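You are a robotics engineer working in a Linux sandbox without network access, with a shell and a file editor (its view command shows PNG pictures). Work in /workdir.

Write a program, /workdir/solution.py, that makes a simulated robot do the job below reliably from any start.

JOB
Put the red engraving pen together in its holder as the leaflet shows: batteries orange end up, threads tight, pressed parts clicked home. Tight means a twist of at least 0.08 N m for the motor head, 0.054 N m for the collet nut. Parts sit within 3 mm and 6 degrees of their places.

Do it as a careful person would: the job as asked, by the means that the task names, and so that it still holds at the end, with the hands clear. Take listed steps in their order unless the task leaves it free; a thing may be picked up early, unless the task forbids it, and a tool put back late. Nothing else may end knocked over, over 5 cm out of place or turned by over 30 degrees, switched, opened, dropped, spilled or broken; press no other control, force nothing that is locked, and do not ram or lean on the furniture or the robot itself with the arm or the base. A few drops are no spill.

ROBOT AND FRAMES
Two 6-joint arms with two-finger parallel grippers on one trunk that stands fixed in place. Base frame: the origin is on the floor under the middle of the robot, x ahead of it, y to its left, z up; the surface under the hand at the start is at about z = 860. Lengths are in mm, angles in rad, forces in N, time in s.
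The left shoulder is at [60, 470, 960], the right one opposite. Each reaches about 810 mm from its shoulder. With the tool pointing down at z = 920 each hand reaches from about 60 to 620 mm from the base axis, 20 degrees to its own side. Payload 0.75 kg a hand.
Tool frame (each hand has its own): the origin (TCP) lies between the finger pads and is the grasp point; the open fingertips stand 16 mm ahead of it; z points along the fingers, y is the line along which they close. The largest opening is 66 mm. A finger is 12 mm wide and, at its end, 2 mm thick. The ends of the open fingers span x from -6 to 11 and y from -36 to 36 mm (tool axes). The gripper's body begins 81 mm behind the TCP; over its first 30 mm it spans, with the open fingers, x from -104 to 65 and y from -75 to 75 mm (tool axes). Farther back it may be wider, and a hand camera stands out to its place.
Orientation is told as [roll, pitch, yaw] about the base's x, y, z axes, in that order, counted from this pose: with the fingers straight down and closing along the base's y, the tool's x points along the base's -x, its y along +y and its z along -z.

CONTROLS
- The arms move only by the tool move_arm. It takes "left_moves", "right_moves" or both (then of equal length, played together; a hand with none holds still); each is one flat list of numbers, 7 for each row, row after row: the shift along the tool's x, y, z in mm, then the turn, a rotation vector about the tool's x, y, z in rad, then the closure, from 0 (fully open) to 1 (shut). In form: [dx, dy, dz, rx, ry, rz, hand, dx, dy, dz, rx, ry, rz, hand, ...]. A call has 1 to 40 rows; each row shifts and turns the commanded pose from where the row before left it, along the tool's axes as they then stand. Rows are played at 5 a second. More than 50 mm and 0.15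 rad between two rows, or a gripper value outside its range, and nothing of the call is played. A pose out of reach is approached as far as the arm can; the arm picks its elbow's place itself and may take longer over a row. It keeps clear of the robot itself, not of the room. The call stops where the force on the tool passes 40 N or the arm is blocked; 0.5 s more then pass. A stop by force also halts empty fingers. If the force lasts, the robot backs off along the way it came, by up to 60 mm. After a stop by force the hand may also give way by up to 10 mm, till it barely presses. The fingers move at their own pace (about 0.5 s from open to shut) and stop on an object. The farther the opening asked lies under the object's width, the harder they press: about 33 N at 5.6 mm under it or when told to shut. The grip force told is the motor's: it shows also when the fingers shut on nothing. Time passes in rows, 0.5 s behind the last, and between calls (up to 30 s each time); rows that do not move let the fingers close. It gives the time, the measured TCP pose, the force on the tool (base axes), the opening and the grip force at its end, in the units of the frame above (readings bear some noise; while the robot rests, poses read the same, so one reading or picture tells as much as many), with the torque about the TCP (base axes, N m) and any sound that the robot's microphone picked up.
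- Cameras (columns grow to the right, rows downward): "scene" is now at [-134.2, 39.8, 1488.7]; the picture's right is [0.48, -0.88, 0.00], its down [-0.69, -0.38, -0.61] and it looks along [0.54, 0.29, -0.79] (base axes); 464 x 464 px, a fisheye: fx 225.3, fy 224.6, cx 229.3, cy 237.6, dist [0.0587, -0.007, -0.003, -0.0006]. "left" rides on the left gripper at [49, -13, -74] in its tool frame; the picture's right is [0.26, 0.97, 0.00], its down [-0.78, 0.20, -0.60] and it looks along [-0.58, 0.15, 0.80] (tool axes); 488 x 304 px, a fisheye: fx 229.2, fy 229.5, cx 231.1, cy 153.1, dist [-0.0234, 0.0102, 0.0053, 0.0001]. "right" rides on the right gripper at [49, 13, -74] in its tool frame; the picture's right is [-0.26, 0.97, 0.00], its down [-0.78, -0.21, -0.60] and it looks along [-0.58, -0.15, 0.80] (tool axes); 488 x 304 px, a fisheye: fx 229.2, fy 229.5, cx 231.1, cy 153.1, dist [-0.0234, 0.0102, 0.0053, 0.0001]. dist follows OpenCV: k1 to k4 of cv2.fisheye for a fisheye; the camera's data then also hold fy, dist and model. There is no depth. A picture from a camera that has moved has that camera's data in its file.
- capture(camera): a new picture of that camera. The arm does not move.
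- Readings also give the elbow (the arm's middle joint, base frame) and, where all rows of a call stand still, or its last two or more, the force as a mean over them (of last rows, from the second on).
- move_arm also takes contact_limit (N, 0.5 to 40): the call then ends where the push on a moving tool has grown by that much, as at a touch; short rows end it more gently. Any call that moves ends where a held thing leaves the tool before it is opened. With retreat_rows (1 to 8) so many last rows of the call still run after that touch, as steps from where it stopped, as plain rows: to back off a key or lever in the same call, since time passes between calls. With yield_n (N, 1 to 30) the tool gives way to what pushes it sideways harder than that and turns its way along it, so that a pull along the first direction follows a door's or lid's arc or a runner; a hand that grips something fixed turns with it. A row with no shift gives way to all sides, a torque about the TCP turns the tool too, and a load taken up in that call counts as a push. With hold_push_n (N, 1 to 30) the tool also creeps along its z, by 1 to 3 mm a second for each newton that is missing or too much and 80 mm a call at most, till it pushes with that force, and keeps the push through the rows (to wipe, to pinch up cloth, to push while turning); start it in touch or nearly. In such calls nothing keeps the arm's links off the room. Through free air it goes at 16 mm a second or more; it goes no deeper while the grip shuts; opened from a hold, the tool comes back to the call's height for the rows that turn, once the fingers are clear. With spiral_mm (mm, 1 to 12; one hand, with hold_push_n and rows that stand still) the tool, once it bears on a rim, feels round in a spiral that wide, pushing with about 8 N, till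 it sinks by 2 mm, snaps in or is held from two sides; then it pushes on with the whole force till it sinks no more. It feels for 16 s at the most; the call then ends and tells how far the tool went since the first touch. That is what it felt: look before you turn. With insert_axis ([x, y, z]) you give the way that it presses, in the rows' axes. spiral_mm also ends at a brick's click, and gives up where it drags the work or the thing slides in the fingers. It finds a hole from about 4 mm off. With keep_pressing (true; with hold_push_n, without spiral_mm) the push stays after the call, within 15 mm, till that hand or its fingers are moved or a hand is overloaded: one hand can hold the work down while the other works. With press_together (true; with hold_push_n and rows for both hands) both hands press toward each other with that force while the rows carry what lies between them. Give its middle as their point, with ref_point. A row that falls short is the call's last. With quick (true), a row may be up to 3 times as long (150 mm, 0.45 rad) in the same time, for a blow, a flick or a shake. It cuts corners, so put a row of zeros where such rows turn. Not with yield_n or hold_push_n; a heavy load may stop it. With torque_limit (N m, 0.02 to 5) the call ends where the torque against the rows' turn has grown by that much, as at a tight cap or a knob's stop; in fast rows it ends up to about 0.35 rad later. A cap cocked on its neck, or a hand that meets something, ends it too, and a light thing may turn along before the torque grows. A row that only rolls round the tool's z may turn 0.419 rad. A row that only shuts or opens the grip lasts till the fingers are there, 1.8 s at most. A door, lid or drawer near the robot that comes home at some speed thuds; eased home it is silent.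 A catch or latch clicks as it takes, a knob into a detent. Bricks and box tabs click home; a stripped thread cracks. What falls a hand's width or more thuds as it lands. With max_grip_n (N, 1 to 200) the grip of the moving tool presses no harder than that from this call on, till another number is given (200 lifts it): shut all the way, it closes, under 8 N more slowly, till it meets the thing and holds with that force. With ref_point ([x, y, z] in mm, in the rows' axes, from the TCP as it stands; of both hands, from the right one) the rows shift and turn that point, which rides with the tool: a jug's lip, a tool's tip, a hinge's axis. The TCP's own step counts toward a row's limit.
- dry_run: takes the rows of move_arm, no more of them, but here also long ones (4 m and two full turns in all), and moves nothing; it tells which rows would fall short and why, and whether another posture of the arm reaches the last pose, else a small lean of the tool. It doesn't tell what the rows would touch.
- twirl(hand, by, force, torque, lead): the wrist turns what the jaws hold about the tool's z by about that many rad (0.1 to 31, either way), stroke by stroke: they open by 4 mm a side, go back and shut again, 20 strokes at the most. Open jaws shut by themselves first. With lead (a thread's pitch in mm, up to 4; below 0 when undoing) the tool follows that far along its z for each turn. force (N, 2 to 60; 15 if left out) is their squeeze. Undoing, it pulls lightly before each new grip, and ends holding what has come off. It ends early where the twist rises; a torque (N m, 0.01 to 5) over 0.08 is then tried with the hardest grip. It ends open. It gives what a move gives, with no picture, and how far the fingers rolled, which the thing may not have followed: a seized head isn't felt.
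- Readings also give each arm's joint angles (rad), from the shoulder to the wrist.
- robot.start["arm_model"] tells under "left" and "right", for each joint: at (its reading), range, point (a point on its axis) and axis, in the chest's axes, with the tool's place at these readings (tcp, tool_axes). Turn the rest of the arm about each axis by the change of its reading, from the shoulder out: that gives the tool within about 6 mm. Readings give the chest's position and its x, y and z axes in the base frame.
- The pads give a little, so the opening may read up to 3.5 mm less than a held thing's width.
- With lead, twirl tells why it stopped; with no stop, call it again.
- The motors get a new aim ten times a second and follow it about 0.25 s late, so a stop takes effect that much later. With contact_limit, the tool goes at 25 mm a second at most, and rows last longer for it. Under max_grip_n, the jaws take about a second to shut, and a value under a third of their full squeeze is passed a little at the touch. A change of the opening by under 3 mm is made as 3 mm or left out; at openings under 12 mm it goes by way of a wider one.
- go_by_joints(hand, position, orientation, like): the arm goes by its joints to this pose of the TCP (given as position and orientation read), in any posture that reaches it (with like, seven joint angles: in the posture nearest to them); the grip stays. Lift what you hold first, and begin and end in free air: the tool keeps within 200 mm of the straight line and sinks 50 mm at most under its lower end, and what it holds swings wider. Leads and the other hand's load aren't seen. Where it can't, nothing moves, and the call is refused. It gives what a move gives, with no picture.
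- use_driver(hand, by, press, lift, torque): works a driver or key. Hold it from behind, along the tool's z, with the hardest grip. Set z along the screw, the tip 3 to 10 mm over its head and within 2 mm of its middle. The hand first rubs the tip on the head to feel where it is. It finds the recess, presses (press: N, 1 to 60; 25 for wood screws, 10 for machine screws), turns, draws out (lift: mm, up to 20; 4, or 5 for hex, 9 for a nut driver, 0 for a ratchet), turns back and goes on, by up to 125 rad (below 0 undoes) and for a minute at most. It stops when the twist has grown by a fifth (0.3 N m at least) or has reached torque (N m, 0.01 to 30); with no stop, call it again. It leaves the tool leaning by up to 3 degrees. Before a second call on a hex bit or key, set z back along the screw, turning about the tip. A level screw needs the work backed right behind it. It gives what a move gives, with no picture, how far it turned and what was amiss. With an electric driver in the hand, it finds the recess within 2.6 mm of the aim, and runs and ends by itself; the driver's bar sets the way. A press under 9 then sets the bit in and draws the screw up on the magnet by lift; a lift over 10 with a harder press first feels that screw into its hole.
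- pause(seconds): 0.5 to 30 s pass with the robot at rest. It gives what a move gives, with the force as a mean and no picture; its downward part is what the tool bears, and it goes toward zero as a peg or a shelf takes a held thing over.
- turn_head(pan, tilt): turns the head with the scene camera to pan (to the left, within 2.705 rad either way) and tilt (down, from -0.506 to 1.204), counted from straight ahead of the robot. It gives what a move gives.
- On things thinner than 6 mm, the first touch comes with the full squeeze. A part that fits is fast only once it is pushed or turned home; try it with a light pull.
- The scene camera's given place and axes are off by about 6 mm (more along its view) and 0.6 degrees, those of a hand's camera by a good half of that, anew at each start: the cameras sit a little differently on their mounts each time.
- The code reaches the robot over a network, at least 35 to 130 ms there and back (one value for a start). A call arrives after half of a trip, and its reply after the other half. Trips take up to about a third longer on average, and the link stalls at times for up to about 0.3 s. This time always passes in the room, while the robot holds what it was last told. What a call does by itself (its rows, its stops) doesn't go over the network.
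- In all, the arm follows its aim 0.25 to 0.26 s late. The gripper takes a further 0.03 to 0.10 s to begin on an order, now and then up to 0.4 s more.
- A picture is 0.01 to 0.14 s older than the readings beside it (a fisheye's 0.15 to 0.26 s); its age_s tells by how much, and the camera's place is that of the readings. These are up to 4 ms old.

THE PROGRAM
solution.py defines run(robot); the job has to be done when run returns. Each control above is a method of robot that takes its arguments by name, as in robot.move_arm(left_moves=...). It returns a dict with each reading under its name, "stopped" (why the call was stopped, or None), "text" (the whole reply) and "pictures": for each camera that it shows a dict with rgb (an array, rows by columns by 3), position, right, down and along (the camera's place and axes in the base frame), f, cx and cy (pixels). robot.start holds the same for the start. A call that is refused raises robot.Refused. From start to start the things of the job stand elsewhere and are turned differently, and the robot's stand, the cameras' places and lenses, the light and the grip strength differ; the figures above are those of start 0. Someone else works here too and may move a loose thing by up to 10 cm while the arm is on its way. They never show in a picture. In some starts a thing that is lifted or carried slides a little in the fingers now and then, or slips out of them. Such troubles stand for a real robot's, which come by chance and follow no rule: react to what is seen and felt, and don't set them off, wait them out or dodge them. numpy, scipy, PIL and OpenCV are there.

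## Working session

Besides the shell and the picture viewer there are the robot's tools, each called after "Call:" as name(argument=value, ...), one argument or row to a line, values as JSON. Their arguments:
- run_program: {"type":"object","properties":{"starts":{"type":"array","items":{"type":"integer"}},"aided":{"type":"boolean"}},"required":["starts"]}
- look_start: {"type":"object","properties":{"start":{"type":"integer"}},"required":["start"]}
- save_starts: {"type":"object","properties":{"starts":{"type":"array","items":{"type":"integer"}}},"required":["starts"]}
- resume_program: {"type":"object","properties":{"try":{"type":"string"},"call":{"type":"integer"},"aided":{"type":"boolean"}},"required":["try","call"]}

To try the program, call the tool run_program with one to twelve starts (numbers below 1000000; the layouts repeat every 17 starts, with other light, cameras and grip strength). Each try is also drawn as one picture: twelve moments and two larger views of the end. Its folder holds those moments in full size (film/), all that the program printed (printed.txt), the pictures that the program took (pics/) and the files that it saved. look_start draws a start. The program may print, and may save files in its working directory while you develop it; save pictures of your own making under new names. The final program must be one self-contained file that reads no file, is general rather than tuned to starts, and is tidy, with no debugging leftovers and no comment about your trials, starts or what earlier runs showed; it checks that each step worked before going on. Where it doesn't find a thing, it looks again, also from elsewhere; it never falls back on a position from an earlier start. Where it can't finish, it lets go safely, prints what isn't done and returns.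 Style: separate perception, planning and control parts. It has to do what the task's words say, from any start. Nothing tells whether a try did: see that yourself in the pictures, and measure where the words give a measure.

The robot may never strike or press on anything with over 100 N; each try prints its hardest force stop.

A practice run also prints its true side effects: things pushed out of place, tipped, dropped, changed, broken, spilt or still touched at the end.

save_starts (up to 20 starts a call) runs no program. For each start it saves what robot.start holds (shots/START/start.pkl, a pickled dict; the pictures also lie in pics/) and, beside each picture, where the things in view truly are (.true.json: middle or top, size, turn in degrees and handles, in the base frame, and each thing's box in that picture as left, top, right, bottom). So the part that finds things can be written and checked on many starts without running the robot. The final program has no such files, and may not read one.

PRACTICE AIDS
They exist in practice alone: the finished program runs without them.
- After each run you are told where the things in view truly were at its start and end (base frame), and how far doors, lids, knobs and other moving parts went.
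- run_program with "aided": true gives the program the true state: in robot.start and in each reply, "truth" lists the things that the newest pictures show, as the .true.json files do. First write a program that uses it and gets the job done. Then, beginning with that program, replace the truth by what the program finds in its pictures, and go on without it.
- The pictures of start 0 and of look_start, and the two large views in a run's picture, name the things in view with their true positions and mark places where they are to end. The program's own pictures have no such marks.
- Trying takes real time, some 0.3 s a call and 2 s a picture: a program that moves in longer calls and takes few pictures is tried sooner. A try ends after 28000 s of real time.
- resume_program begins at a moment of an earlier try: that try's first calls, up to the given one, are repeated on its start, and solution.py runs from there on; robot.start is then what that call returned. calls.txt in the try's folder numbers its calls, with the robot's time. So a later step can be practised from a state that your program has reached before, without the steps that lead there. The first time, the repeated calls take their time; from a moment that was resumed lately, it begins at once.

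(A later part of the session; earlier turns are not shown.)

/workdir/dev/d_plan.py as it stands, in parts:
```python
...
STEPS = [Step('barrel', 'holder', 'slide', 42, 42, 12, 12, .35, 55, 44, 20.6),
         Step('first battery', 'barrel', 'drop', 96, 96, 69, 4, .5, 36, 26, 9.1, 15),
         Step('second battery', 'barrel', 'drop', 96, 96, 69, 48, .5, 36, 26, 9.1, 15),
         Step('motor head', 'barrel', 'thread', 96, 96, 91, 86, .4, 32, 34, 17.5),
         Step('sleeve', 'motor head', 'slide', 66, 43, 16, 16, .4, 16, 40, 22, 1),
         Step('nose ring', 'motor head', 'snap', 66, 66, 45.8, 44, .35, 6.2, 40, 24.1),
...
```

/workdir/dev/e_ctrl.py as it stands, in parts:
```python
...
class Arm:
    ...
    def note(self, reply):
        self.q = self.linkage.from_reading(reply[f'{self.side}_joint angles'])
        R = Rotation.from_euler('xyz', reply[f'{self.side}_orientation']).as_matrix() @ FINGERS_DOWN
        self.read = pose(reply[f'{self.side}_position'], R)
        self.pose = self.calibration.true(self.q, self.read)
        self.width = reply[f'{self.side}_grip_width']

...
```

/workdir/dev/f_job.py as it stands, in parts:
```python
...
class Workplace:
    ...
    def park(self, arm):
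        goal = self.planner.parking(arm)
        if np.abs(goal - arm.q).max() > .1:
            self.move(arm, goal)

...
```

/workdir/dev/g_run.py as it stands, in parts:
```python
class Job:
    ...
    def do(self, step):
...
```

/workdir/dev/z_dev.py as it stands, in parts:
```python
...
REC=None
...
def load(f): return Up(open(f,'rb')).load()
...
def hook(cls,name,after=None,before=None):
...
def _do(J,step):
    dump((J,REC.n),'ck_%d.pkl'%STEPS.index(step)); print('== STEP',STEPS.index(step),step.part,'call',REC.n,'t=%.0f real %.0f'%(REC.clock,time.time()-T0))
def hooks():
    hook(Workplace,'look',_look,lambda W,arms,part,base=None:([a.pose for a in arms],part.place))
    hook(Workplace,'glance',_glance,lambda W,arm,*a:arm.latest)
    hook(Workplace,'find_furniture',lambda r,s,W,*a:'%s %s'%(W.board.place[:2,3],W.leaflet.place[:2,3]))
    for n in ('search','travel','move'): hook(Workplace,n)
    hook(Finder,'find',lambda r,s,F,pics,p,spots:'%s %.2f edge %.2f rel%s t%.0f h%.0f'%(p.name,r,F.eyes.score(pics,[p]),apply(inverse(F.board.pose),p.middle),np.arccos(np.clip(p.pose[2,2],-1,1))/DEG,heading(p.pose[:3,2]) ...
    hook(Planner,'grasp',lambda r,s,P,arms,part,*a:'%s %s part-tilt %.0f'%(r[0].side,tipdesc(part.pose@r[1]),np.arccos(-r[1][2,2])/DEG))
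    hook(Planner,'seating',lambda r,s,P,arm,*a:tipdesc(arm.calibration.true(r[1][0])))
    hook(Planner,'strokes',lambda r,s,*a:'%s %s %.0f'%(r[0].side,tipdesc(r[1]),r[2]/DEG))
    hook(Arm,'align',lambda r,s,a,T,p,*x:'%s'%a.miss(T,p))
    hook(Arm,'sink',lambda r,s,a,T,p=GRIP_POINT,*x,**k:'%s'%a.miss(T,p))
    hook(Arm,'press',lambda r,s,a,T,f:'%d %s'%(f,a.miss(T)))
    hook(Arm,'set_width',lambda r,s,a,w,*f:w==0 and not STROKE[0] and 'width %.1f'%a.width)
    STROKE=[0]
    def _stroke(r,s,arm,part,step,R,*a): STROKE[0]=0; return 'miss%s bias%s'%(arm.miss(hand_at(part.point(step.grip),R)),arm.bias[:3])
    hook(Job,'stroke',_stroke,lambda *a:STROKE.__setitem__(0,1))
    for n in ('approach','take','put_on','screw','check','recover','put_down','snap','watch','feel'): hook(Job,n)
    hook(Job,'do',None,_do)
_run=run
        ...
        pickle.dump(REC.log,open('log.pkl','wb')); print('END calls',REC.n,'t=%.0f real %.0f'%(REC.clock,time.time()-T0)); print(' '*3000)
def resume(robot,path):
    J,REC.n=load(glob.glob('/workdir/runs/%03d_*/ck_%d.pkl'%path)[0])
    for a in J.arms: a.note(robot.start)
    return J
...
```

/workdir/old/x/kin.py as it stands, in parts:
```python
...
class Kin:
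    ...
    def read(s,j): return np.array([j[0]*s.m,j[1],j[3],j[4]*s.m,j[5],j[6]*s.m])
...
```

```bash
cd /workdir && cat > pr <<'E'
#!/bin/sh
# pr RUN[_startN] [width]
case $1 in *_*) d=$(printf %03d ${1%%_*})_start${1##*_};; *) d="$(printf %03d $1)_*";; esac
cat /workdir/runs/$d/printed.txt | tr -s ' ' | sed 's/\[ /[/g' | cut -c1-${2:-200}
E
./pr 45
```

```text
0-0 find_furniture [342.7 -62.7] [345. -477.8] cpu5
2-4 glance l ok 0.59 d254 t13 h-67
4-6 glance l ok 0.52 d256 t24 h-90
6-8 glance l ok 0.62 d224 t25 h-32
8-10 glance l ok 0.57 d266 t25 h-66
10-12 glance l ok 0.57 d226 t25 h-95
13-15 glance r ok 0.50 d262 t17 h43
15-17 glance r ok 0.61 d218 t35 h23
17-19 glance r ok 0.62 d219 t5 h68
19-22 glance r ok 0.54 d259 t5 h40
22-24 glance r ok 0.58 d221 t25 h12
24-24 find sleeve 0.49 edge 0.44 rel[119.5 -137.9 14. ] t0 h-21 cpu11
24-27 glance r ok 0.55 d169 t16 h-25
27-29 glance r ok 0.57 d167 t15 h-24
29-29 find sleeve 0.56 edge 0.66 rel[119.1 -137.8 14.2] t0 h97
29-29 find cap 0.19 edge 0.20 rel[-130.6 -174.5 10. ] t90 h-36 cpu15
29-32 glance r ok 0.44 d131 t5 h11
32-34 glance r ok 0.41 d168 t14 h101
34-34 find cap 0.37 edge 0.39 rel[-130.4 -174.5 9.9] t90 h-31
END calls 34 t=84 real 121
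 
0-0 find_furniture [337. -51.6] [338.7 -463.3] cpu7
1-3 glance l ok 0.56 d264 t13 h-65 cpu3
3-5 glance l ok 0.52 d218 t35 h-81
5-7 glance l ok 0.60 d222 t25 h-32
7-9 glance l ok 0.54 d265 t25 h-67
9-11 glance l ok 0.56 d225 t26 h-96
12-14 glance r ok 0.61 d257 t17 h42 cpu3
14-16 glance r ok 0.59 d219 t35 h26
16-18 glance r ok 0.59 d219 t5 h73
18-21 glance r ok 0.53 d261 t4 h47
21-23 glance r ok 0.56 d222 t25 h13
23-23 find sleeve 0.40 edge 0.38 rel[117.7 -137.4 14. ] t0 h-131 cpu11
23-26 glance r ok 0.53 d173 t15 h-23
26-28 glance r ok 0.51 d166 t15 h-22
28-28 find sleeve 0.52 edge 0.60 rel[118.4 -137.8 13.5] t0 h15
28-28 find cap 0.15 edge 0.18 rel[-129.8 -175.2 10. ] t90 h-36 cpu20
28-31 glance r ok 0.45 d133 t5 h11
31-33 glance r ok 0.38 d169 t14 h104
33-33 find cap 0.39 edge 0.43 rel[-129.4 -174.9 9.7] t89 h-32
END calls 33 t=91 real 128
 
```

```bash
cd /workdir && python - <<'E'
s=open('dev/z_dev.py').read()
a=s.index("def resume(robot")
s=s[:a]+'''def resume(robot,folder,k):
    J,REC.n=load('/workdir/runs/%s/ck_%s.pkl'%(folder,k))
    for a in J.arms: a.note(robot.start)
    return J
def go_on(robot,folder,k,end=9):
    J=resume(robot,folder,k)
    for st in STEPS[k:end]: J.do(st)
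    if end<9: _do(J,STEPS[end])
    else: [J.place.park(a) for a in J.arms]
def tr(*names):
    if REC.truth: print('   TRUE',*['%s %s y%d t%d z%s;'%(t['name'][:9],t['centre'][:2],t['yaw'],t['tilt'],t['foot_top_z']) for t in REC.truth or [] if any(n in t['name'] for n in names)])
'''
s=s.replace("hook(Job,'do',None,_do)","hook(Job,'do',lambda r,s,J,st:tr(st.part.split()[-1],'holder'),_do)")
open('dev/z_dev.py','w').write(s)
E
cat > dev/x32.py <<'E'
def main(robot): go_on(robot,'045_start38',0,4)
E
./mk x32
```

```text
(no output)
```

Call:
resume_program(
  try="045_start38",
  call=34,
  aided=true,
)

```text
start 38: the program ran to its end; ended at 868 s after 442 calls; force stops 0; side effects: none; picture: runs/046_start38/film.png
truly, at the start (base frame, mm): battery barrel middle [383.0, 34.0, 917.0], turned -90.0 degrees; battery middle [383.0, 89.0, 891.0], turned -90.0 degrees; battery middle [328.0, 89.0, 891.0], turned -90.0 degrees; rubber grip sleeve middle [454.0, -198.0, 874.0], turned 161.0 degrees; motor head middle [380.0, -152.0, 902.0], turned -90.0 degrees; nose ring middle [275.0, -5.0, 873.0], turned -90.0 degrees; yellow-banded burr middle [295.0, -152.0, 893.0], turned -90.0 degrees; collet nut middle [271.0, 52.0, 877.0], turned -90.0 degrees; clear guard cap middle [205.0, -236.0, 869.0], turned 58.0 degrees; pen parts board middle [335.0, -60.0, 872.0], turned -90.0 degrees; assembly holder middle [355.0, -60.0, 890.0], turned -90.0 degrees; polishing cloth middle [335.0, 246.0, 861.0], its own corners [[236.0, 353.0, 861.0], [225.0, 159.0, 861.0], [422.0, 146.0, 862.0], [433.0, 340.0, 862.0]], 100% lying open; heart stencil middle [530.0, -235.0, 860.0], turned -94.0 degrees; engraving pen leaflet middle [335.0, -470.0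, 993.0], turned -93.0 degrees; diamond stencil middle [535.0, -100.0, 860.0], turned -88.0 degrees; star stencil middle [535.0, -370.0, 860.0], turned -87.0 degrees
truly, at the end (base frame, mm): battery barrel middle [355.0, -60.0, 929.0], turned -90.0 degrees; rubber grip sleeve middle [454.0, -198.0, 874.0], turned 161.0 degrees; motor head middle [380.0, -152.0, 902.0], turned -90.0 degrees; nose ring middle [275.0, -5.0, 873.0], turned -90.0 degrees; clear guard cap middle [205.0, -236.0, 869.0], turned 58.0 degrees; silver polish tin lid middle [505.0, 250.0, 879.0], turned -90.0 degrees; silver polish tin middle [505.0, 250.0, 870.0], turned -90.0 degrees; polishing cloth middle [335.0, 246.0, 861.0], its own corners [[236.0, 353.0, 861.0], [225.0, 159.0, 861.0], [422.0, 146.0, 862.0], [433.0, 340.0, 862.0]], 100% lying open; lamp plug middle [640.0, 290.0, 932.0], turned 0.0 degrees; leaf stencil middle [530.0, 35.0, 860.0], turned -92.0 degrees; engraving pen leaflet middle [335.0, -470.0, 993.0], turned -93.0 degrees; top left drawer unit drawer middle [453.0, 35.0, 744.0], slid to 0.0 (shut 0.0, open 475.0); oak block middle [500.0, 475.0, 748.0], turned -2.0 degrees; pen parts board middle [335.0, -60.0, 872.0], turned -90.0 degrees; assembly holder middle [355.0, -60.0, 890.0], turned -90.0 degrees; lamp cord middle [763.0, 174.0, 880.0]
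truly, parts that move: top left drawer unit drawer slides from 0 (shut) to 475 (open) mm: 0 at the start, 0 to 0 on the way, 0 at the end; second left drawer unit drawer slides from 0 (shut) to 475 (open) mm: 0 at the start, 0 to 0 on the way, 0 at the end
```

```bash
cd /workdir && ./pr 46
```

```text
== STEP 0 barrel call 34 t=84 real 0
34-34 grasp left t45 h-90 part-tilt 45
37-39 look barrel 0.47 l:0.49/0.47[-1.5 -3. 2.4] mv0.5/0.4
40-41 align [0.4 -0.8 0.6]
41-42 sink [0.6 -0.8 0.4]
42-43 set_width width 20.9
43-45 look barrel 0.57 l:0.57/0.57[-0.8 -0.8 0.3] mv3.0/2.4
46-46 seating t43 h-91
49-52 look barrel 0.57 l:0.52/0.51[-1.6 0.1 2.2] r:0.56/0.67[-0.5 -0.5 -1.6] mv4.2/3.5 rel[-3.1 4.3 75.7] lean3.0
53-56 look barrel 0.52 l:0.52/0.52[-0. -0.5 0.2] r:0.53/0.51[0.6 0.7 -0.6] mv0.2/0.5 rel[-0.8 -0.4 51.3] lean0.6
56-61 align [-0.4 -0.3 -0.8]
61-64 sink [-0.8 -0.8 1. ]
64-72 sink [-0.9 -0.3 -0.2]
76-79 look barrel 0.57 l:0.51/0.56[-1. 0.1 1.6] r:0.54/0.58[0.8 0.4 -0.5] mv0.1/2.6 rel[0.1 0. 12. ] lean0.6
 TRUE battery b [355.0, -60.0] y-91 t0 z[881.0, 977.0]; assembly [355.0, -60.0] y-90 t0 z[869.0, 911.0];
== STEP 1 first battery call 79 t=143 real 77
79-79 grasp right t45 h50 part-tilt 45
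84-86 look first 0.69 r:0.65/0.69[1. 1.4 1.3] mv0.1/0.1
87-88 align [0.1 0. 1.2]
88-89 sink [0. -0.1 -0. ]
89-90 set_width width 9.1
90-92 look first 0.58 r:0.63/0.58[0.8 0.7 -0.2] mv0.6/0.5
93-93 seating t45 h48
95-98 look first 0.63 l:0.41/0.54[-1.2 -0.6 2. ] r:0.61/0.70[1.4 0. 0. ] mv0.4/0.4 rel[1.1 1.9 118.3] lean0.9
99-102 look first 0.57 l:0.40/0.42[-0.7 -0.5 1.1] r:0.62/0.72[0.6 0.6 -0.1] mv0.1/0.3 rel[-0.4 0.7 105.8] lean0.4
102-104 align [0.1 -0.1 -0.2]
104-107 sink [0.5 -0.2 0.1]
107-115 sink [-0.4 -0.7 -0.6]
119-122 look first 0.31 l:0.39/0.28[-1.1 -0.5 1.1] r:0.53/0.31[0.4 1. 0.5] mv13.5/3.4 rel[-0.6 -0.3 55.5] lean3.4
 TROUBLE 122 check the first battery does not sit in its place
122-122 grasp left t44 h-67 part-tilt 45
127-129 look first 0.19 l:0.41/0.19[-0.6 -0.6 0.2] mv0.7/0.1
 TROUBLE 129 approach the first battery is not where it was
131-133 glance l ok 0.52 d262 t6 h-65
133-135 glance l ok 0.52 d222 t24 h-31
135-138 glance r ok 0.58 d264 t5 h58
138-140 glance r ok 0.54 d221 t25 h27
140-140 find first battery 0.08 edge 0.20 rel[102. -130.4 21.4] t0 h-23 cpu6
140-143 glance r ok 0.49 d141 t15 h-32 cpu3
143-146 glance r ok 0.56 d297 t15 h14
146-146 find first battery 0.00 edge 0.16 rel[102. -130.4 21.4] t0 h-23
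146-149 glance l ok 0.48 d267 t26 h-68
149-151 glance l ok 0.45 d224 t35 h-40
151-154 glance r ok 0.44 d266 t6 h44
154-156 glance r ok 0.56 d218 t25 h10
156-156 find first battery 0.04 edge 0.12 rel[166. 271.9 5. ] t90 h12 cpu7
156-158 glance l BAD 0.14 d168 t14 h-69
158-160 glance l BAD 0.18 d168 t15 h10
160-164 glance r BAD 0.24 d222 t36 h55
164-167 glance l BAD 0.11 d173 t15 h-35
167-167 find first battery 0.00 edge 0.00 rel[166. 271.9 5. ] t90 h12
167-169 glance l ok 0.50 d252 t6 h-44
169-171 glance l ok 0.61 d224 t25 h-23
171-174 glance r ok 0.60 d264 t6 h67
174-176 glance r ok 0.66 d218 t24 h33
176-176 find first battery 0.03 edge 0.11 rel[-149.3 193. 5.1] t90 h84 cpu7
176-179 glance l BAD 0.25 d171 t15 h-108
179-181 glance l ok 0.42 d168 t15 h-30
181-184 glance r ok 0.48 d170 t15 h78
184-184 find first battery 0.00 edge 0.11 rel[-149.3 193. 5.1] t90 h84
184-186 glance l ok 0.57 d268 t6 h-55
186-190 glance l ok 0.51 d255 t24 h-22
190-194 glance r ok 0.60 d263 t5 h44
194-197 glance r ok 0.56 d262 t26 h17
197-197 find first battery 0.05 edge 0.08 rel[47.5 2.3 26. ] t90 h-120 cpu7
197-199 glance r ok 0.59 d192 t16 h12
199-202 glance r ok 0.51 d170 t14 h89
202-202 find first battery 0.00 edge 0.05 rel[47.5 2.3 26. ] t90 h-120
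202-204 glance l ok 0.48 d266 t5 h-68
204-206 glance l ok 0.45 d221 t25 h-42
206-209 glance r ok 0.56 d255 t5 h69
209-211 glance r ok 0.47 d223 t25 h37
211-211 find first battery 0.03 edge 0.11 rel[-12. 142.5 27.8] t90 h48 cpu10
211-213 glance l ok 0.46 d172 t15 h-96
213-215 glance l ok 0.53 d166 t15 h-17
215-215 find first battery 0.00 edge 0.04 rel[-12. 142.5 27.8] t90 h48
 TROUBLE 215 search the first battery is not to be found
216-218 glance l ok 0.53 d263 t6 h-59
218-221 glance l ok 0.51 d222 t24 h-32
221-224 glance r ok 0.60 d264 t5 h54
224-226 glance r ok 0.56 d221 t25 h27
226-226 find first battery 0.04 edge 0.12 rel[-146.8 180.5 5.1] t90 h-108 cpu6
226-228 glance l BAD 0.25 d167 t16 h-107
228-230 glance l ok 0.40 d166 t15 h-31
230-233 glance r ok 0.49 d170 t16 h76
233-233 find first battery 0.00 edge 0.06 rel[-146.8 180.5 5.1] t90 h-108
233-236 glance l ok 0.48 d267 t25 h-68
236-238 glance l ok 0.44 d225 t35 h-40
238-241 glance r ok 0.44 d263 t5 h42
241-243 glance r ok 0.54 d219 t25 h10
243-243 find first battery 0.04 edge 0.15 rel[168.5 274.4 5. ] t90 h12 cpu7
243-245 glance l BAD 0.17 d168 t14 h-69
245-247 glance l BAD 0.16 d168 t15 h10
247-251 glance r BAD 0.22 d222 t36 h56
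251-254 glance l BAD 0.15 d170 t15 h-32
254-254 find first battery 0.00 edge 0.00 rel[168.5 274.4 5. ] t90 h12
254-256 glance l ok 0.49 d251 t6 h-47
256-258 glance l ok 0.58 d225 t25 h-23
258-261 glance r ok 0.60 d264 t5 h67
261-263 glance r ok 0.67 d217 t24 h33
263-263 find first battery 0.06 edge 0.09 rel[-154.1 260.6 5.1] t90 h96 cpu8
263-265 glance l BAD 0.32 d167 t15 h-103
265-268 glance l ok 0.39 d166 t16 h-27
268-271 glance r ok 0.33 d169 t16 h80
271-271 find first battery 0.00 edge 0.15 rel[-154.1 260.6 5.1] t90 h96
271-273 glance l ok 0.59 d270 t5 h-54
273-277 glance l ok 0.50 d257 t24 h-22
277-281 glance r ok 0.60 d263 t4 h42
281-284 glance r ok 0.58 d263 t25 h17
284-284 find first battery 0.06 edge 0.09 rel[47.5 2.3 26. ] t90 h-120 cpu7
284-286 glance r ok 0.60 d192 t16 h12
286-289 glance r ok 0.51 d167 t4 h91
289-289 find first battery 0.00 edge 0.05 rel[47.5 2.3 26. ] t90 h-120
289-291 glance l ok 0.49 d265 t5 h-70
291-293 glance l ok 0.46 d223 t25 h-42
293-296 glance r ok 0.55 d257 t5 h67
296-298 glance r ok 0.47 d223 t25 h36
298-298 find first battery 0.03 edge 0.11 rel[-12. 142.5 27.8] t90 h48 cpu8
298-300 glance l ok 0.45 d171 t15 h-96
300-302 glance l ok 0.54 d166 t15 h-16
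302-302 find first battery 0.00 edge 0.04 rel[-12. 142.5 27.8] t90 h48
 TROUBLE 302 search the first battery is not to be found
302-304 glance l ok 0.52 d263 t6 h-57
304-307 glance l ok 0.52 d224 t25 h-33
307-310 glance r ok 0.59 d263 t5 h56
310-312 glance r ok 0.54 d222 t25 h27
312-312 find first battery 0.04 edge 0.07 rel[-151.9 158.1 21.4] t0 h-115 cpu4
312-314 glance l ok 0.37 d137 t16 h-110
314-316 glance l ok 0.40 d136 t15 h-29
316-316 find first battery 0.00 edge 0.05 rel[-151.9 158.1 21.4] t0 h-115
316-319 glance l ok 0.50 d265 t26 h-68
319-321 glance l ok 0.45 d227 t35 h-41
321-324 glance r ok 0.45 d265 t6 h38
324-326 glance r ok 0.56 d219 t25 h11
326-326 find first battery 0.06 edge 0.14 rel[168.5 274.4 5. ] t90 h12 cpu6
326-328 glance l BAD 0.17 d168 t14 h-71
328-330 glance l BAD 0.20 d168 t15 h11
330-334 glance r BAD 0.22 d222 t36 h56
334-337 glance l BAD 0.12 d172 t14 h-37
337-337 find first battery 0.00 edge 0.00 rel[168.5 274.4 5. ] t90 h12
337-339 glance l ok 0.50 d251 t6 h-47
339-341 glance l ok 0.61 d224 t25 h-23
341-344 glance r ok 0.61 d263 t5 h66
344-346 glance r ok 0.66 d218 t24 h33
346-346 find first battery 0.04 edge 0.12 rel[-149.3 193. 5.1] t90 h84 cpu7
346-349 glance l BAD 0.27 d170 t15 h-107
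349-351 glance l ok 0.43 d169 t15 h-30
351-354 glance r ok 0.47 d169 t15 h79
354-354 find first battery 0.00 edge 0.12 rel[-149.3 193. 5.1] t90 h84
354-356 glance l ok 0.58 d267 t5 h-54
356-360 glance l ok 0.51 d257 t24 h-22
360-364 glance r ok 0.62 d263 t5 h43
364-367 glance r ok 0.57 d264 t26 h17
367-367 find first battery 0.03 edge 0.11 rel[-12. 142.5 27.8] t90 h48 cpu7
367-369 glance l ok 0.44 d169 t15 h-94
369-372 glance l ok 0.52 d166 t15 h-17
372-372 find first battery 0.00 edge 0.02 rel[-12. 142.5 27.8] t90 h48
372-374 glance l ok 0.50 d261 t6 h-67
374-376 glance l ok 0.46 d225 t25 h-42
376-379 glance r ok 0.54 d262 t5 h66
379-381 glance r ok 0.48 d220 t25 h37
381-381 find first battery 0.02 edge 0.09 rel[45. 7.3 26. ] t90 h84 cpu6
381-383 glance r ok 0.59 d192 t16 h13
383-385 glance r ok 0.52 d160 t14 h93
385-385 find first battery 0.00 edge 0.06 rel[45. 7.3 26. ] t90 h84
 TROUBLE 385 search the first battery is not to be found
386-390 glance l ok 0.53 d266 t6 h-64
390-392 glance l ok 0.51 d223 t25 h-33
392-395 glance r ok 0.60 d264 t5 h53
395-397 glance r ok 0.55 d222 t25 h27
397-397 find first battery 0.09 edge 0.19 rel[104.5 -130.4 21.4] t0 h-23 cpu6
397-401 glance r ok 0.46 d170 t15 h-22 cpu4
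401-403 glance r ok 0.48 d167 t15 h-23
403-403 find first battery 0.00 edge 0.03 rel[104.5 -130.4 21.4] t0 h-23
403-407 glance l ok 0.49 d266 t26 h-69
407-409 glance l ok 0.44 d225 t35 h-40
409-412 glance r ok 0.44 d264 t6 h42
412-414 glance r ok 0.55 d220 t25 h10
414-414 find first battery 0.03 edge 0.15 rel[-149.9 18. 5.1] t90 h-84 cpu6
414-416 glance r ok 0.46 d166 t16 h33
416-418 glance r BAD 0.32 d165 t14 h118
418-421 glance l ok 0.42 d170 t15 h-75
421-421 find first battery 0.00 edge 0.10 rel[-149.9 18. 5.1] t90 h-84
421-423 glance l ok 0.52 d254 t6 h-50
423-425 glance l ok 0.60 d223 t25 h-23
425-428 glance r ok 0.61 d266 t5 h67
428-430 glance r ok 0.65 d217 t24 h33
430-430 find first battery 0.04 edge 0.08 rel[-154.1 255.6 5.1] t90 h108 cpu8
430-432 glance l BAD 0.32 d170 t15 h-103
432-435 glance l ok 0.38 d167 t15 h-27
435-438 glance r ok 0.39 d170 t15 h79
438-438 find first battery 0.00 edge 0.06 rel[-154.1 255.6 5.1] t90 h108
438-440 glance l ok 0.57 d268 t5 h-54
440-444 glance l ok 0.52 d257 t24 h-22
444-448 glance r ok 0.61 d264 t5 h46
448-451 glance r ok 0.57 d263 t26 h17
451-451 find first battery 0.04 edge 0.09 rel[45. 7.3 26. ] t90 h84 cpu8
451-453 glance r ok 0.59 d192 t16 h13
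453-456 glance r ok 0.50 d170 t15 h91
456-456 find first battery 0.00 edge 0.07 rel[45. 7.3 26. ] t90 h84
456-458 glance l ok 0.48 d265 t5 h-71
458-460 glance l ok 0.44 d222 t25 h-42
460-463 glance r ok 0.54 d255 t5 h67
463-465 glance r ok 0.48 d222 t25 h37
465-465 find first battery 0.04 edge 0.11 rel[173.5 274.4 5. ] t90 h12 cpu10
465-467 glance l BAD 0.19 d167 t15 h-69
467-469 glance l BAD 0.19 d168 t15 h11
469-473 glance r BAD 0.25 d221 t35 h55
473-476 glance l BAD 0.13 d174 t14 h-37
476-476 find first battery 0.00 edge 0.00 rel[173.5 274.4 5. ] t90 h12
 TROUBLE 476 search the first battery is not to be found
Traceback (most recent call last):
 File "solution.py", line 1963, in run
 try: main(REC)
 ~~~~^^^^^
 File "solution.py", line 1978, in main
 def main(robot): go_on(robot,'045_start38',0,4)
 ~~~~~^^^^^^^^^^^^^^^^^^^^^^^^^
 File "solution.py", line 1973, in go_on
 for st in STEPS[k:end]: J.do(st)
 ~~~~^^^^
 File "solution.py", line 1917, in g
 try: r=f(*a,**k)
 ~^^^^^^^^
 File "solution.py", line 1679, in do
 self.place.search(part)
 ~~~~~~~~~~~~~~~~~^^^^^^
 File "solution.py", line 1917, in g
 try: r=f(*a,**k)
 ~^^^^^^^^
 File "solution.py", line 1615, in search
 raise Trouble(f'the {part.name} is not to be found')
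<run_path>.Trouble: the first battery is not to be found
END calls 476 t=868 real 936
 
```

```bash
cd /workdir && ls && ls dev && wc -l dev/*.py && cat mk && cat pr
```

```text
__pycache__
dev
mk
old
pics
pr
runs
shots
solution.py
start0
tmp
tools
a_geom.py
b_model.py
c_see.py
d_plan.py
dev.py
e_ctrl.py
f_job.py
g_run.py
x31.py
x32.py
z_dev.py
   176 dev/a_geom.py
   287 dev/b_model.py
   537 dev/c_see.py
   290 dev/d_plan.py
     1 dev/dev.py
   198 dev/e_ctrl.py
   174 dev/f_job.py
   213 dev/g_run.py
     5 dev/x31.py
     1 dev/x32.py
   102 dev/z_dev.py
  1984 total
#!/bin/sh
# mk [experiment] : build solution.py ("mk dev" = final program + logging)
cd /workdir/dev
if [ -n "$1" ]; then cat a_geom.py b_model.py c_see.py d_plan.py e_ctrl.py f_job.py g_run.py z_dev.py $1.py > ../solution.py
else cat a_geom.py b_model.py c_see.py d_plan.py e_ctrl.py f_job.py g_run.py > ../solution.py; fi
python -m py_compile ../solution.py
#!/bin/sh
# pr RUN[_startN] [width]
case $1 in *_*) d=$(printf %03d ${1%%_*})_start${1##*_};; *) d="$(printf %03d $1)_*";; esac
cat /workdir/runs/$d/printed.txt | tr -s ' ' | sed 's/\[ /[/g' | cut -c1-${2:-200}
```

```bash
cd /workdir && cat dev/f_job.py dev/g_run.py
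```

```text
# ======================================================================================================
# The job
# ======================================================================================================

class Workplace:
    """What is known of the things on the table, and the moves and pictures that keep it up to date."""
    SEEN = .22

    def __init__(self, robot):
        self.rig = Rig(robot)
        self.arms = self.rig.arms
        self.board = Body('board', BOARD)
        self.holder = Body('holder', HOLDER, pose(HOLDER_AT), self.board)
        self.leaflet, self.backdrop = Body('leaflet', LEAFLET), Body('things behind the board', BACKDROP)
        self.things = {'holder': self.holder, **{name: Part(name) for name in Part.KINDS}}
        self.bodies = [self.board, self.holder]
        for name in Part.KINDS:
            part = self.things[name]
            if part.home:
                part.place, part.carrier = pose(part.home), self.board
                self.bodies.append(part)
        self.eyes = Eyes(self.bodies)
        self.finder, self.planner = Finder(self.eyes, self.board), Planner(self.bodies, [self.leaflet, self.backdrop])

    def move(self, arm, goal):
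        for q in self.planner.route(arm, goal):
            arm.swing_to(q)

    def park(self, arm):
        goal = self.planner.parking(arm)
        if np.abs(goal - arm.q).max() > .1:
            self.move(arm, goal)

    def travel(self, arm, goal, later=()):
        """Takes the arm to a posture.  The other arm makes way for that, and for the later postures."""
        if min(self.planner.gap_to_partner(arm, q, FULL_WIDTH) for q in (goal, *later)) < 20:
            self.park(arm.partner)
        try:
            route = self.planner.route(arm, goal)
        except Trouble:
            self.park(arm.partner)
            route = self.planner.route(arm, goal)
        for q in route:
            arm.swing_to(q)

    def find_furniture(self, data):
        """Finds the board and the leaflet with the head's camera, which looks about until both show well."""
        searches = {self.board: lambda picture: find_board(picture, self.board, self.holder) / .3,
                    self.leaflet: lambda picture: find_leaflet(picture, self.leaflet) / .27}
        best = {body: (0., body.place) for body in searches}
        for gaze in (None, (0, .9), (-.5, .8), (.5, .8), (0, .6), (-.25, 1.1)):
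            if gaze:
                self.rig.call('turn_head', pan=gaze[0], tilt=gaze[1])
                data = self.rig.call('capture', camera='scene')['pictures']['scene']
            picture = Picture(data, camera_pose(data), np.eye(4), spread(.01, .001))
            for body, search in searches.items():
                if best[body][0] < 1:
                    best[body] = max(best[body], (search(picture), body.place), key=lambda found: found[0])
                body.place = best[body][1]
            if min(score for score, _ in best.values()) >= 1:
                break
        if best[self.board][0] < .6:
            raise Trouble('the parts board is not to be seen')
        self.backdrop.place = pose(self.board.place[:3, 3])

    def glance(self, arm, target, turn, tilt, distance):
        """Looks at the target from about there.  Returns a list with the picture if its place could be told."""
        try:
            self.travel(arm, self.planner.viewpoint(arm, target, turn, tilt, distance))
        except Trouble:
            return []
        picture = arm.picture()
        if arm.mount is arm.given_mount:
            mount, found = locate_camera_on_hand(picture)
            if found < .7:
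                return []
            arm.mount = picture.mount = mount
        score, cov = self.eyes.aim_camera(picture)
        for widen in (.5, 1.5):
            if score < .5:
                score, cov = self.eyes.aim_camera(picture, widen)
        if score < .33:
            return []
        arm.learn(cov)
        self.finder.balance(picture)
        return [picture]

    def calibrate(self, arm):
        """Learns how the arm's readings are off from three views of the board."""
        pictures = []
        for view in ((0, 15, 260), (-35, 35, 220), (35, 25, 220), (0, 35, 300), (-20, 5, 220), (20, 45, 190)):
            pictures += self.glance(arm, self.holder.point(20), *view)
            if len(pictures) == 3:
                return pictures
        raise Trouble(f'the {arm.side} hand\'s camera cannot make out the board')

    def survey(self):
        """Finds everything, and calibrates both arms on the way."""
        self.find_furniture(self.rig.robot.start['pictures']['scene'])
        pictures = []
        for arm in self.arms:
            self.park(arm.partner)
            pictures += self.calibrate(arm)
            for view in ((0, 5, 240), (-35, 30, 210)):
                pictures += self.glance(arm, apply(self.board.pose, (0, -160, 15)), *view)
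            Eyes(self.bodies + [self.leaflet]).refine(pictures, self.leaflet, spread((8, 8, .01), (.01, .01, 2)))
        for name, part in self.things.items():
            if part not in self.bodies:
                self.search(part, pictures)

    def search(self, part, pictures=()):
        """Finds a part that may be anywhere on or about the board, and makes sure of it from close by."""
        spots, pictures = level_grid(self.board.point(0), 180, 280, 2.5), list(pictures)
        targets = [apply(self.board.pose, (x, y, 15)) for x, y in ((0, 0), (0, -170), (0, 170), (120, 0), (-100, 0))]
        for attempt, target in enumerate(targets):
            if part in self.bodies:
                self.bodies.remove(part)
            for arm in self.arms if attempt or not pictures else ():
                pictures += self.glance(arm, target, 0, 5, 260) + self.glance(arm, target, -35 * arm.linkage.mirror, 25, 220)
            if self.finder.find(pictures, part, spots):
                self.bodies.append(part)
                if self.inspect(part):
                    return
                spots = spots[norm((spots - part.middle)[:, :2]) > 15]
        if part in self.bodies:
            self.bodies.remove(part)
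        raise Trouble(f'the {part.name} is not to be found')

    def inspect(self, part):
        """Looks at a loose part from close by.  Returns whether it is there."""
        target, pictures = part.middle, []
        near, far = sorted(self.arms, key=lambda arm: norm(target - arm.linkage.shoulder))
        for arm, turn in ((near, -40), (near, 40), (far, 0), (near, 0)):
            if len(pictures) < 2:
                pictures += self.glance(arm, target, turn, 15, 135)
        return self.finder.find(pictures, part, level_grid(target, 12, 12, 1.5)) > .15

    def doubt(self, body):
        """The covariance of a body's pose between two looks, and the pose about which it holds."""
        if body is self.holder:
            return spread((.6, .6, .03), (.03, .03, .8)), body.place
        if body.carrier in self.arms:
            return spread_about(inverse(body.place) @ pose(GRIP_POINT), (.7, .3, .7), (.7, 3, .7)), body.place
        if body.carrier is self.holder:
            square = np.round(heading(body.place[:, 0]) / (np.pi / 2)) * np.pi / 2
            return spread_about(pose(UP * 15), (.15, .15, .1), (.8, .8, 2.5)), pose(UP * STEPS[0].seat, rot_z(square))
        if isinstance(body.carrier, Part):
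            return spread((.2, .2, 2), (.5, .5, .1)), body.place
        return spread_about(pose(UP * body.length / 2, body.pose[:3, :3].T), (1, 1, .3), (.7, .7, 3)), body.place

    def look(self, arms, part, base=None):
        """Fits the part, and what bears the base, to new pictures from these hands.  Returns how well the part shows."""
        self.rig.call('pause', seconds=.5)
        pictures = [arm.picture() for arm in arms]
        bearers = [body for body in (self.holder, self.things['barrel']) if base and base.rides_on(body)]
        loose = {body: self.doubt(body) for body in bearers + [part]}
        loose.update({picture: (picture.doubt, picture.base) for picture in pictures})
        for picture in pictures:
            self.eyes.aim_camera(picture)
        for body in bearers + [part]:
            self.eyes.search(pictures, body, loose[body][0])
        covs = self.eyes.fit(pictures, loose)
        score = self.eyes.score(pictures, [part])
        if score < .35:
            place = part.place
            self.eyes.refine(pictures, part, loose[part][0] * 16)
            if self.eyes.score(pictures, [part]) < score + .08:
                part.place = place
        for arm, picture in zip(arms, pictures):
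            if self.eyes.score([picture]) > self.SEEN:
                arm.learn(covs[picture])
        return self.eyes.score(pictures, [part])


class Job:
    """The leaflet's steps: each part is taken, put on its base, made fast and checked."""
    ATTEMPTS = 6
    THREAD_TURNS = 3

    def __init__(self, robot):
        self.place = Workplace(robot)
        self.arms, self.planner = self.place.arms, self.place.planner
        self.shunned, self.turn = [], None

    def do(self, step):
        part, base = self.place.things[step.part], self.place.things[step.base]
        self.shunned = []
        for attempt in range(self.ATTEMPTS):
            try:
                if part not in self.place.bodies:
                    self.place.search(part)
                if part.carrier not in (base, *self.arms):
                    self.take(part, step, base)
                if part.carrier is not base:
                    self.put_on(part.carrier, part, step, base)
                if step.fastening == 'thread':
                    self.screw(part, step, base)
                return self.check(part, step, base)
            except Trouble:
                if attempt == self.ATTEMPTS - 1:
                    raise
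                self.recover(part, step)

    def approach(self, arm, part, grip, opening, base=None):
        """Brings the open fingers down around the part.  `grip` is the tool's pose in the part's frame."""
        def over(height):
            return shifted(part.pose @ grip, UP * height)

        highest = max(body.top for body in self.place.bodies[2:] if body is part or (base and body.rides_on(base)))
        clear = highest - apply(over(0), GRIP_POINT)[2] + 10
        postures = self.planner.fine_postures(arm, [over(0), over(clear + 22)])
        if not postures:
            raise Trouble(f'the {arm.side} hand cannot get at the {part.name}')
        self.place.travel(arm, postures[1], postures[:1])
        arm.set_width(opening)
        arm.glide(over(clear))
        if self.place.look([arm], part, base) < self.place.SEEN:
            if not base:
                self.place.bodies.remove(part)
            raise Trouble(f'the {part.name} is not where it was')
        arm.glide(over(4))
        arm.align(over(4), GRIP_POINT, .8, np.clip(opening / 2 - part.radius - 2, 2, 5))
        if arm.sink(over(0)) > 3:
            raise Trouble(f'the fingers do not get around the {part.name}')

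    def take(self, part, step, base):
        try:
            arm, grip = self.planner.grasp(self.arms, part, step, base, self.shunned)
        except Trouble:
            arm, grip = self.planner.grasp(self.arms, part, step, None, self.shunned)
        self.shunned.append((arm, (part.pose @ grip)[:3, :3]))
        self.approach(arm, part, grip, step.opening)
        arm.set_width(0, step.squeeze)
        part.put(part.pose, arm)
        self.feel(arm, part, step)
        self.place.look([arm], part)
        arm.rise(50)
        self.feel(arm, part, step)

    def feel(self, arm, part, step):
        """Makes sure that the fingers hold the part, and notes how far they squash it."""
        if not .5 * step.width < arm.width < step.width + 4:
            raise Trouble(f'the {part.name} is not in the fingers')
        if part.name == 'sleeve':
            part.squash(arm.pose[:3, 1], arm.width + .6)

    def watch(self, arm, part, step, base):
        """Sees with both cameras where the held part and its base are."""
        self.feel(arm, part, step)
        if self.place.look(self.arms, part, base) < self.place.SEEN:
            raise Trouble(f'the {part.name} does not show in the fingers')

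    def put_on(self, arm, part, step, base):
        """Brings the held part to its base, feels it in and pushes it home."""
        turn, (low, high) = self.planner.seating(arm, part, step, base)

        def at(height):
            return base.pose @ pose(UP * height, rot_z(turn)) @ inverse(part.place)

        self.place.travel(arm, high, [low])
        target = base.point(step.mouth - 15)
        self.place.move(arm.partner, self.planner.viewpoint(arm.partner, target, 0, 50, 165, [low, high]))
        self.watch(arm, part, step, base)
        for offset in ((0, 0), (0, 0), (1, 0), (-1, 0), (0, 1), (0, -1), (1.5, 1.5), (-1.5, -1.5)):
            arm.glide(at(step.mouth + 8))
            self.watch(arm, part, step, base)
            goal = shifted(at(step.mouth + 3), np.r_[offset, 0] * 2 * step.play)
            arm.align(goal, part.place[:3, 3], step.play, 5 if step.mouth == step.top else 3)
            if arm.sink(shifted(goal, -8 * UP), part.place[:3, 3]) > 1:
                self.watch(arm, part, step, base)
            if (inverse(base.pose) @ part.pose)[2, 3] < step.mouth - 1:
                if arm.sink(at(step.rest - 1), part.place[:3, 3], 5, 9) < 3:
                    break
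        else:
            raise Trouble(f'the {part.name} does not go on')
        if step.fastening == 'snap':
            self.snap(arm, part, at(step.seat))
        self.release(arm, part, step, base)

    def snap(self, arm, part, home):
        self.place.rig.heard = ''
        for push in (6, 12, 17, 22, 28, 34):
            arm.press(home, push)
            if self.place.rig.heard:
                return
        raise Trouble(f'the {part.name} does not click home')

    def release(self, arm, part, step, base):
        """Lets go of the part, which is then the base's, and draws the hand out."""
        arm.relax()
        arm.set_width(step.opening)
        part.put(part.pose, base)
        part.shapes = part.whole
        self.withdraw(arm)

    def withdraw(self, arm):
        """Lifts the hand above the things that stand under it, and opens it if it is empty."""
        tip = apply(arm.pose, GRIP_POINT)
        load = [body for body in self.place.bodies if body.carrier is arm]
        lowest = min([tip[2]] + [apply(body.pose, body.skin)[:, 2].min() for body in load])
        tops = [body.top for body in self.place.bodies[2:] if body not in load and norm((body.middle - tip)[:2]) < 45]
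        height = max(tops + [TABLE_Z + 40]) + 22 - lowest
        if height > 3:
            arm.rise(height)
        if not load:
            arm.set_width(FULL_WIDTH)

    def screw(self, part, step, base):
        """Turns the part home stroke by stroke, until the fingers slip on it."""
        arm, R, sweep = self.planner.strokes(self.arms, part, step)
        self.place.park(arm.partner)
        part.place = pose(UP * part.place[2, 3])
        self.approach(arm, part, inverse(part.pose) @ hand_at(part.point(step.grip), R), step.opening, base)
        squeeze, last_squeeze = (19, 30) if part.name == 'motor head' else (15, None)
        needed, seated = int(self.THREAD_TURNS * 2 * np.pi / (.9 * sweep)), 0
        for stroke in range(needed + 8):
            self.stroke(arm, part, step, R, sweep, squeeze)
            if stroke % 3 == 1 or stroke >= needed - 3:
                self.place.look([arm], part, base)
                part.place = pose(UP * part.place[2, 3])
            seated += stroke >= needed - 2 and part.place[2, 3] < step.seat + .5
            if seated == 3:
                break
        if last_squeeze and seated:
            self.stroke(arm, part, step, R, 25 * DEG, last_squeeze)
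        self.withdraw(arm)
        if not seated:
            raise Trouble(f'the {part.name} does not screw down')

    @staticmethod
    def stroke(arm, part, step, R, sweep, squeeze):
        """Grips, turns clockwise with a little push, lets go and swings back."""
        centre = part.point(step.grip)
        T = hand_at(centre, R)
        arm.set_width(0, squeeze)
        miss = arm.orbit(shifted(T, -.8 * UP), centre, 0, -sweep)
        arm.set_width(step.opening)
        arm.bias[:3] += (miss * [1, 1, 0] + arm.orbit(T, centre, -sweep, 0)) / 4

    def check(self, part, step, base):
        """Makes sure that the part sits where the leaflet has it."""
        dropped = step.fastening == 'drop'
        place = part.place = pose(UP * (step.rest if dropped else step.seat), rot_z(heading(part.place[:, 0])))
        shows = self.place.look(self.arms, part, base) > self.place.SEEN
        if dropped and not shows:
            self.place.bodies.remove(part)
        elif shows and not dropped and part.place[2, 3] < step.seat + 2.5:
            part.place = part.place if part.square else place
        else:
            if step.fastening != 'thread' or not shows:
                part.put(part.pose, None)
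            raise Trouble(f'the {part.name} does not sit in its place')

    def recover(self, part, step):
        """Gets the hands clear after trouble.  A part that is still held is put down, to be taken anew."""
        for arm in self.arms:
            if part.carrier is arm and not .5 * step.width < arm.width < step.width + 4:
                part.put(part.pose, None)
                part.shapes = part.whole
            if arm.closure == 1 and part.carrier is not arm:
                arm.relax()
                arm.set_width(step.opening)
            self.withdraw(arm)
        if part.carrier in self.arms:
            self.put_down(part.carrier, part, step)

    def put_down(self, arm, part, step):
        T = self.planner.resting_place(arm, part, self.place.board) @ inverse(part.place)
        low, high = self.planner.shaft(arm, T, 50)[1]
        self.place.travel(arm, high, [low])
        self.place.look([arm], part)
        arm.glide(shifted(T, 8 * UP))
        arm.sink(shifted(T, -4 * UP), force=0)
        self.release(arm, part, step, self.place.board)


def run(robot):
    job, left = Job(robot), list(STEPS)
    try:
        job.place.survey()
        while left:
            job.do(left[0])
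            left.pop(0)
    except Trouble as trouble:
        print(f'Not done, since {trouble}:', ', '.join(step.part for step in left))
    for arm in job.arms:
        job.place.park(arm)
```

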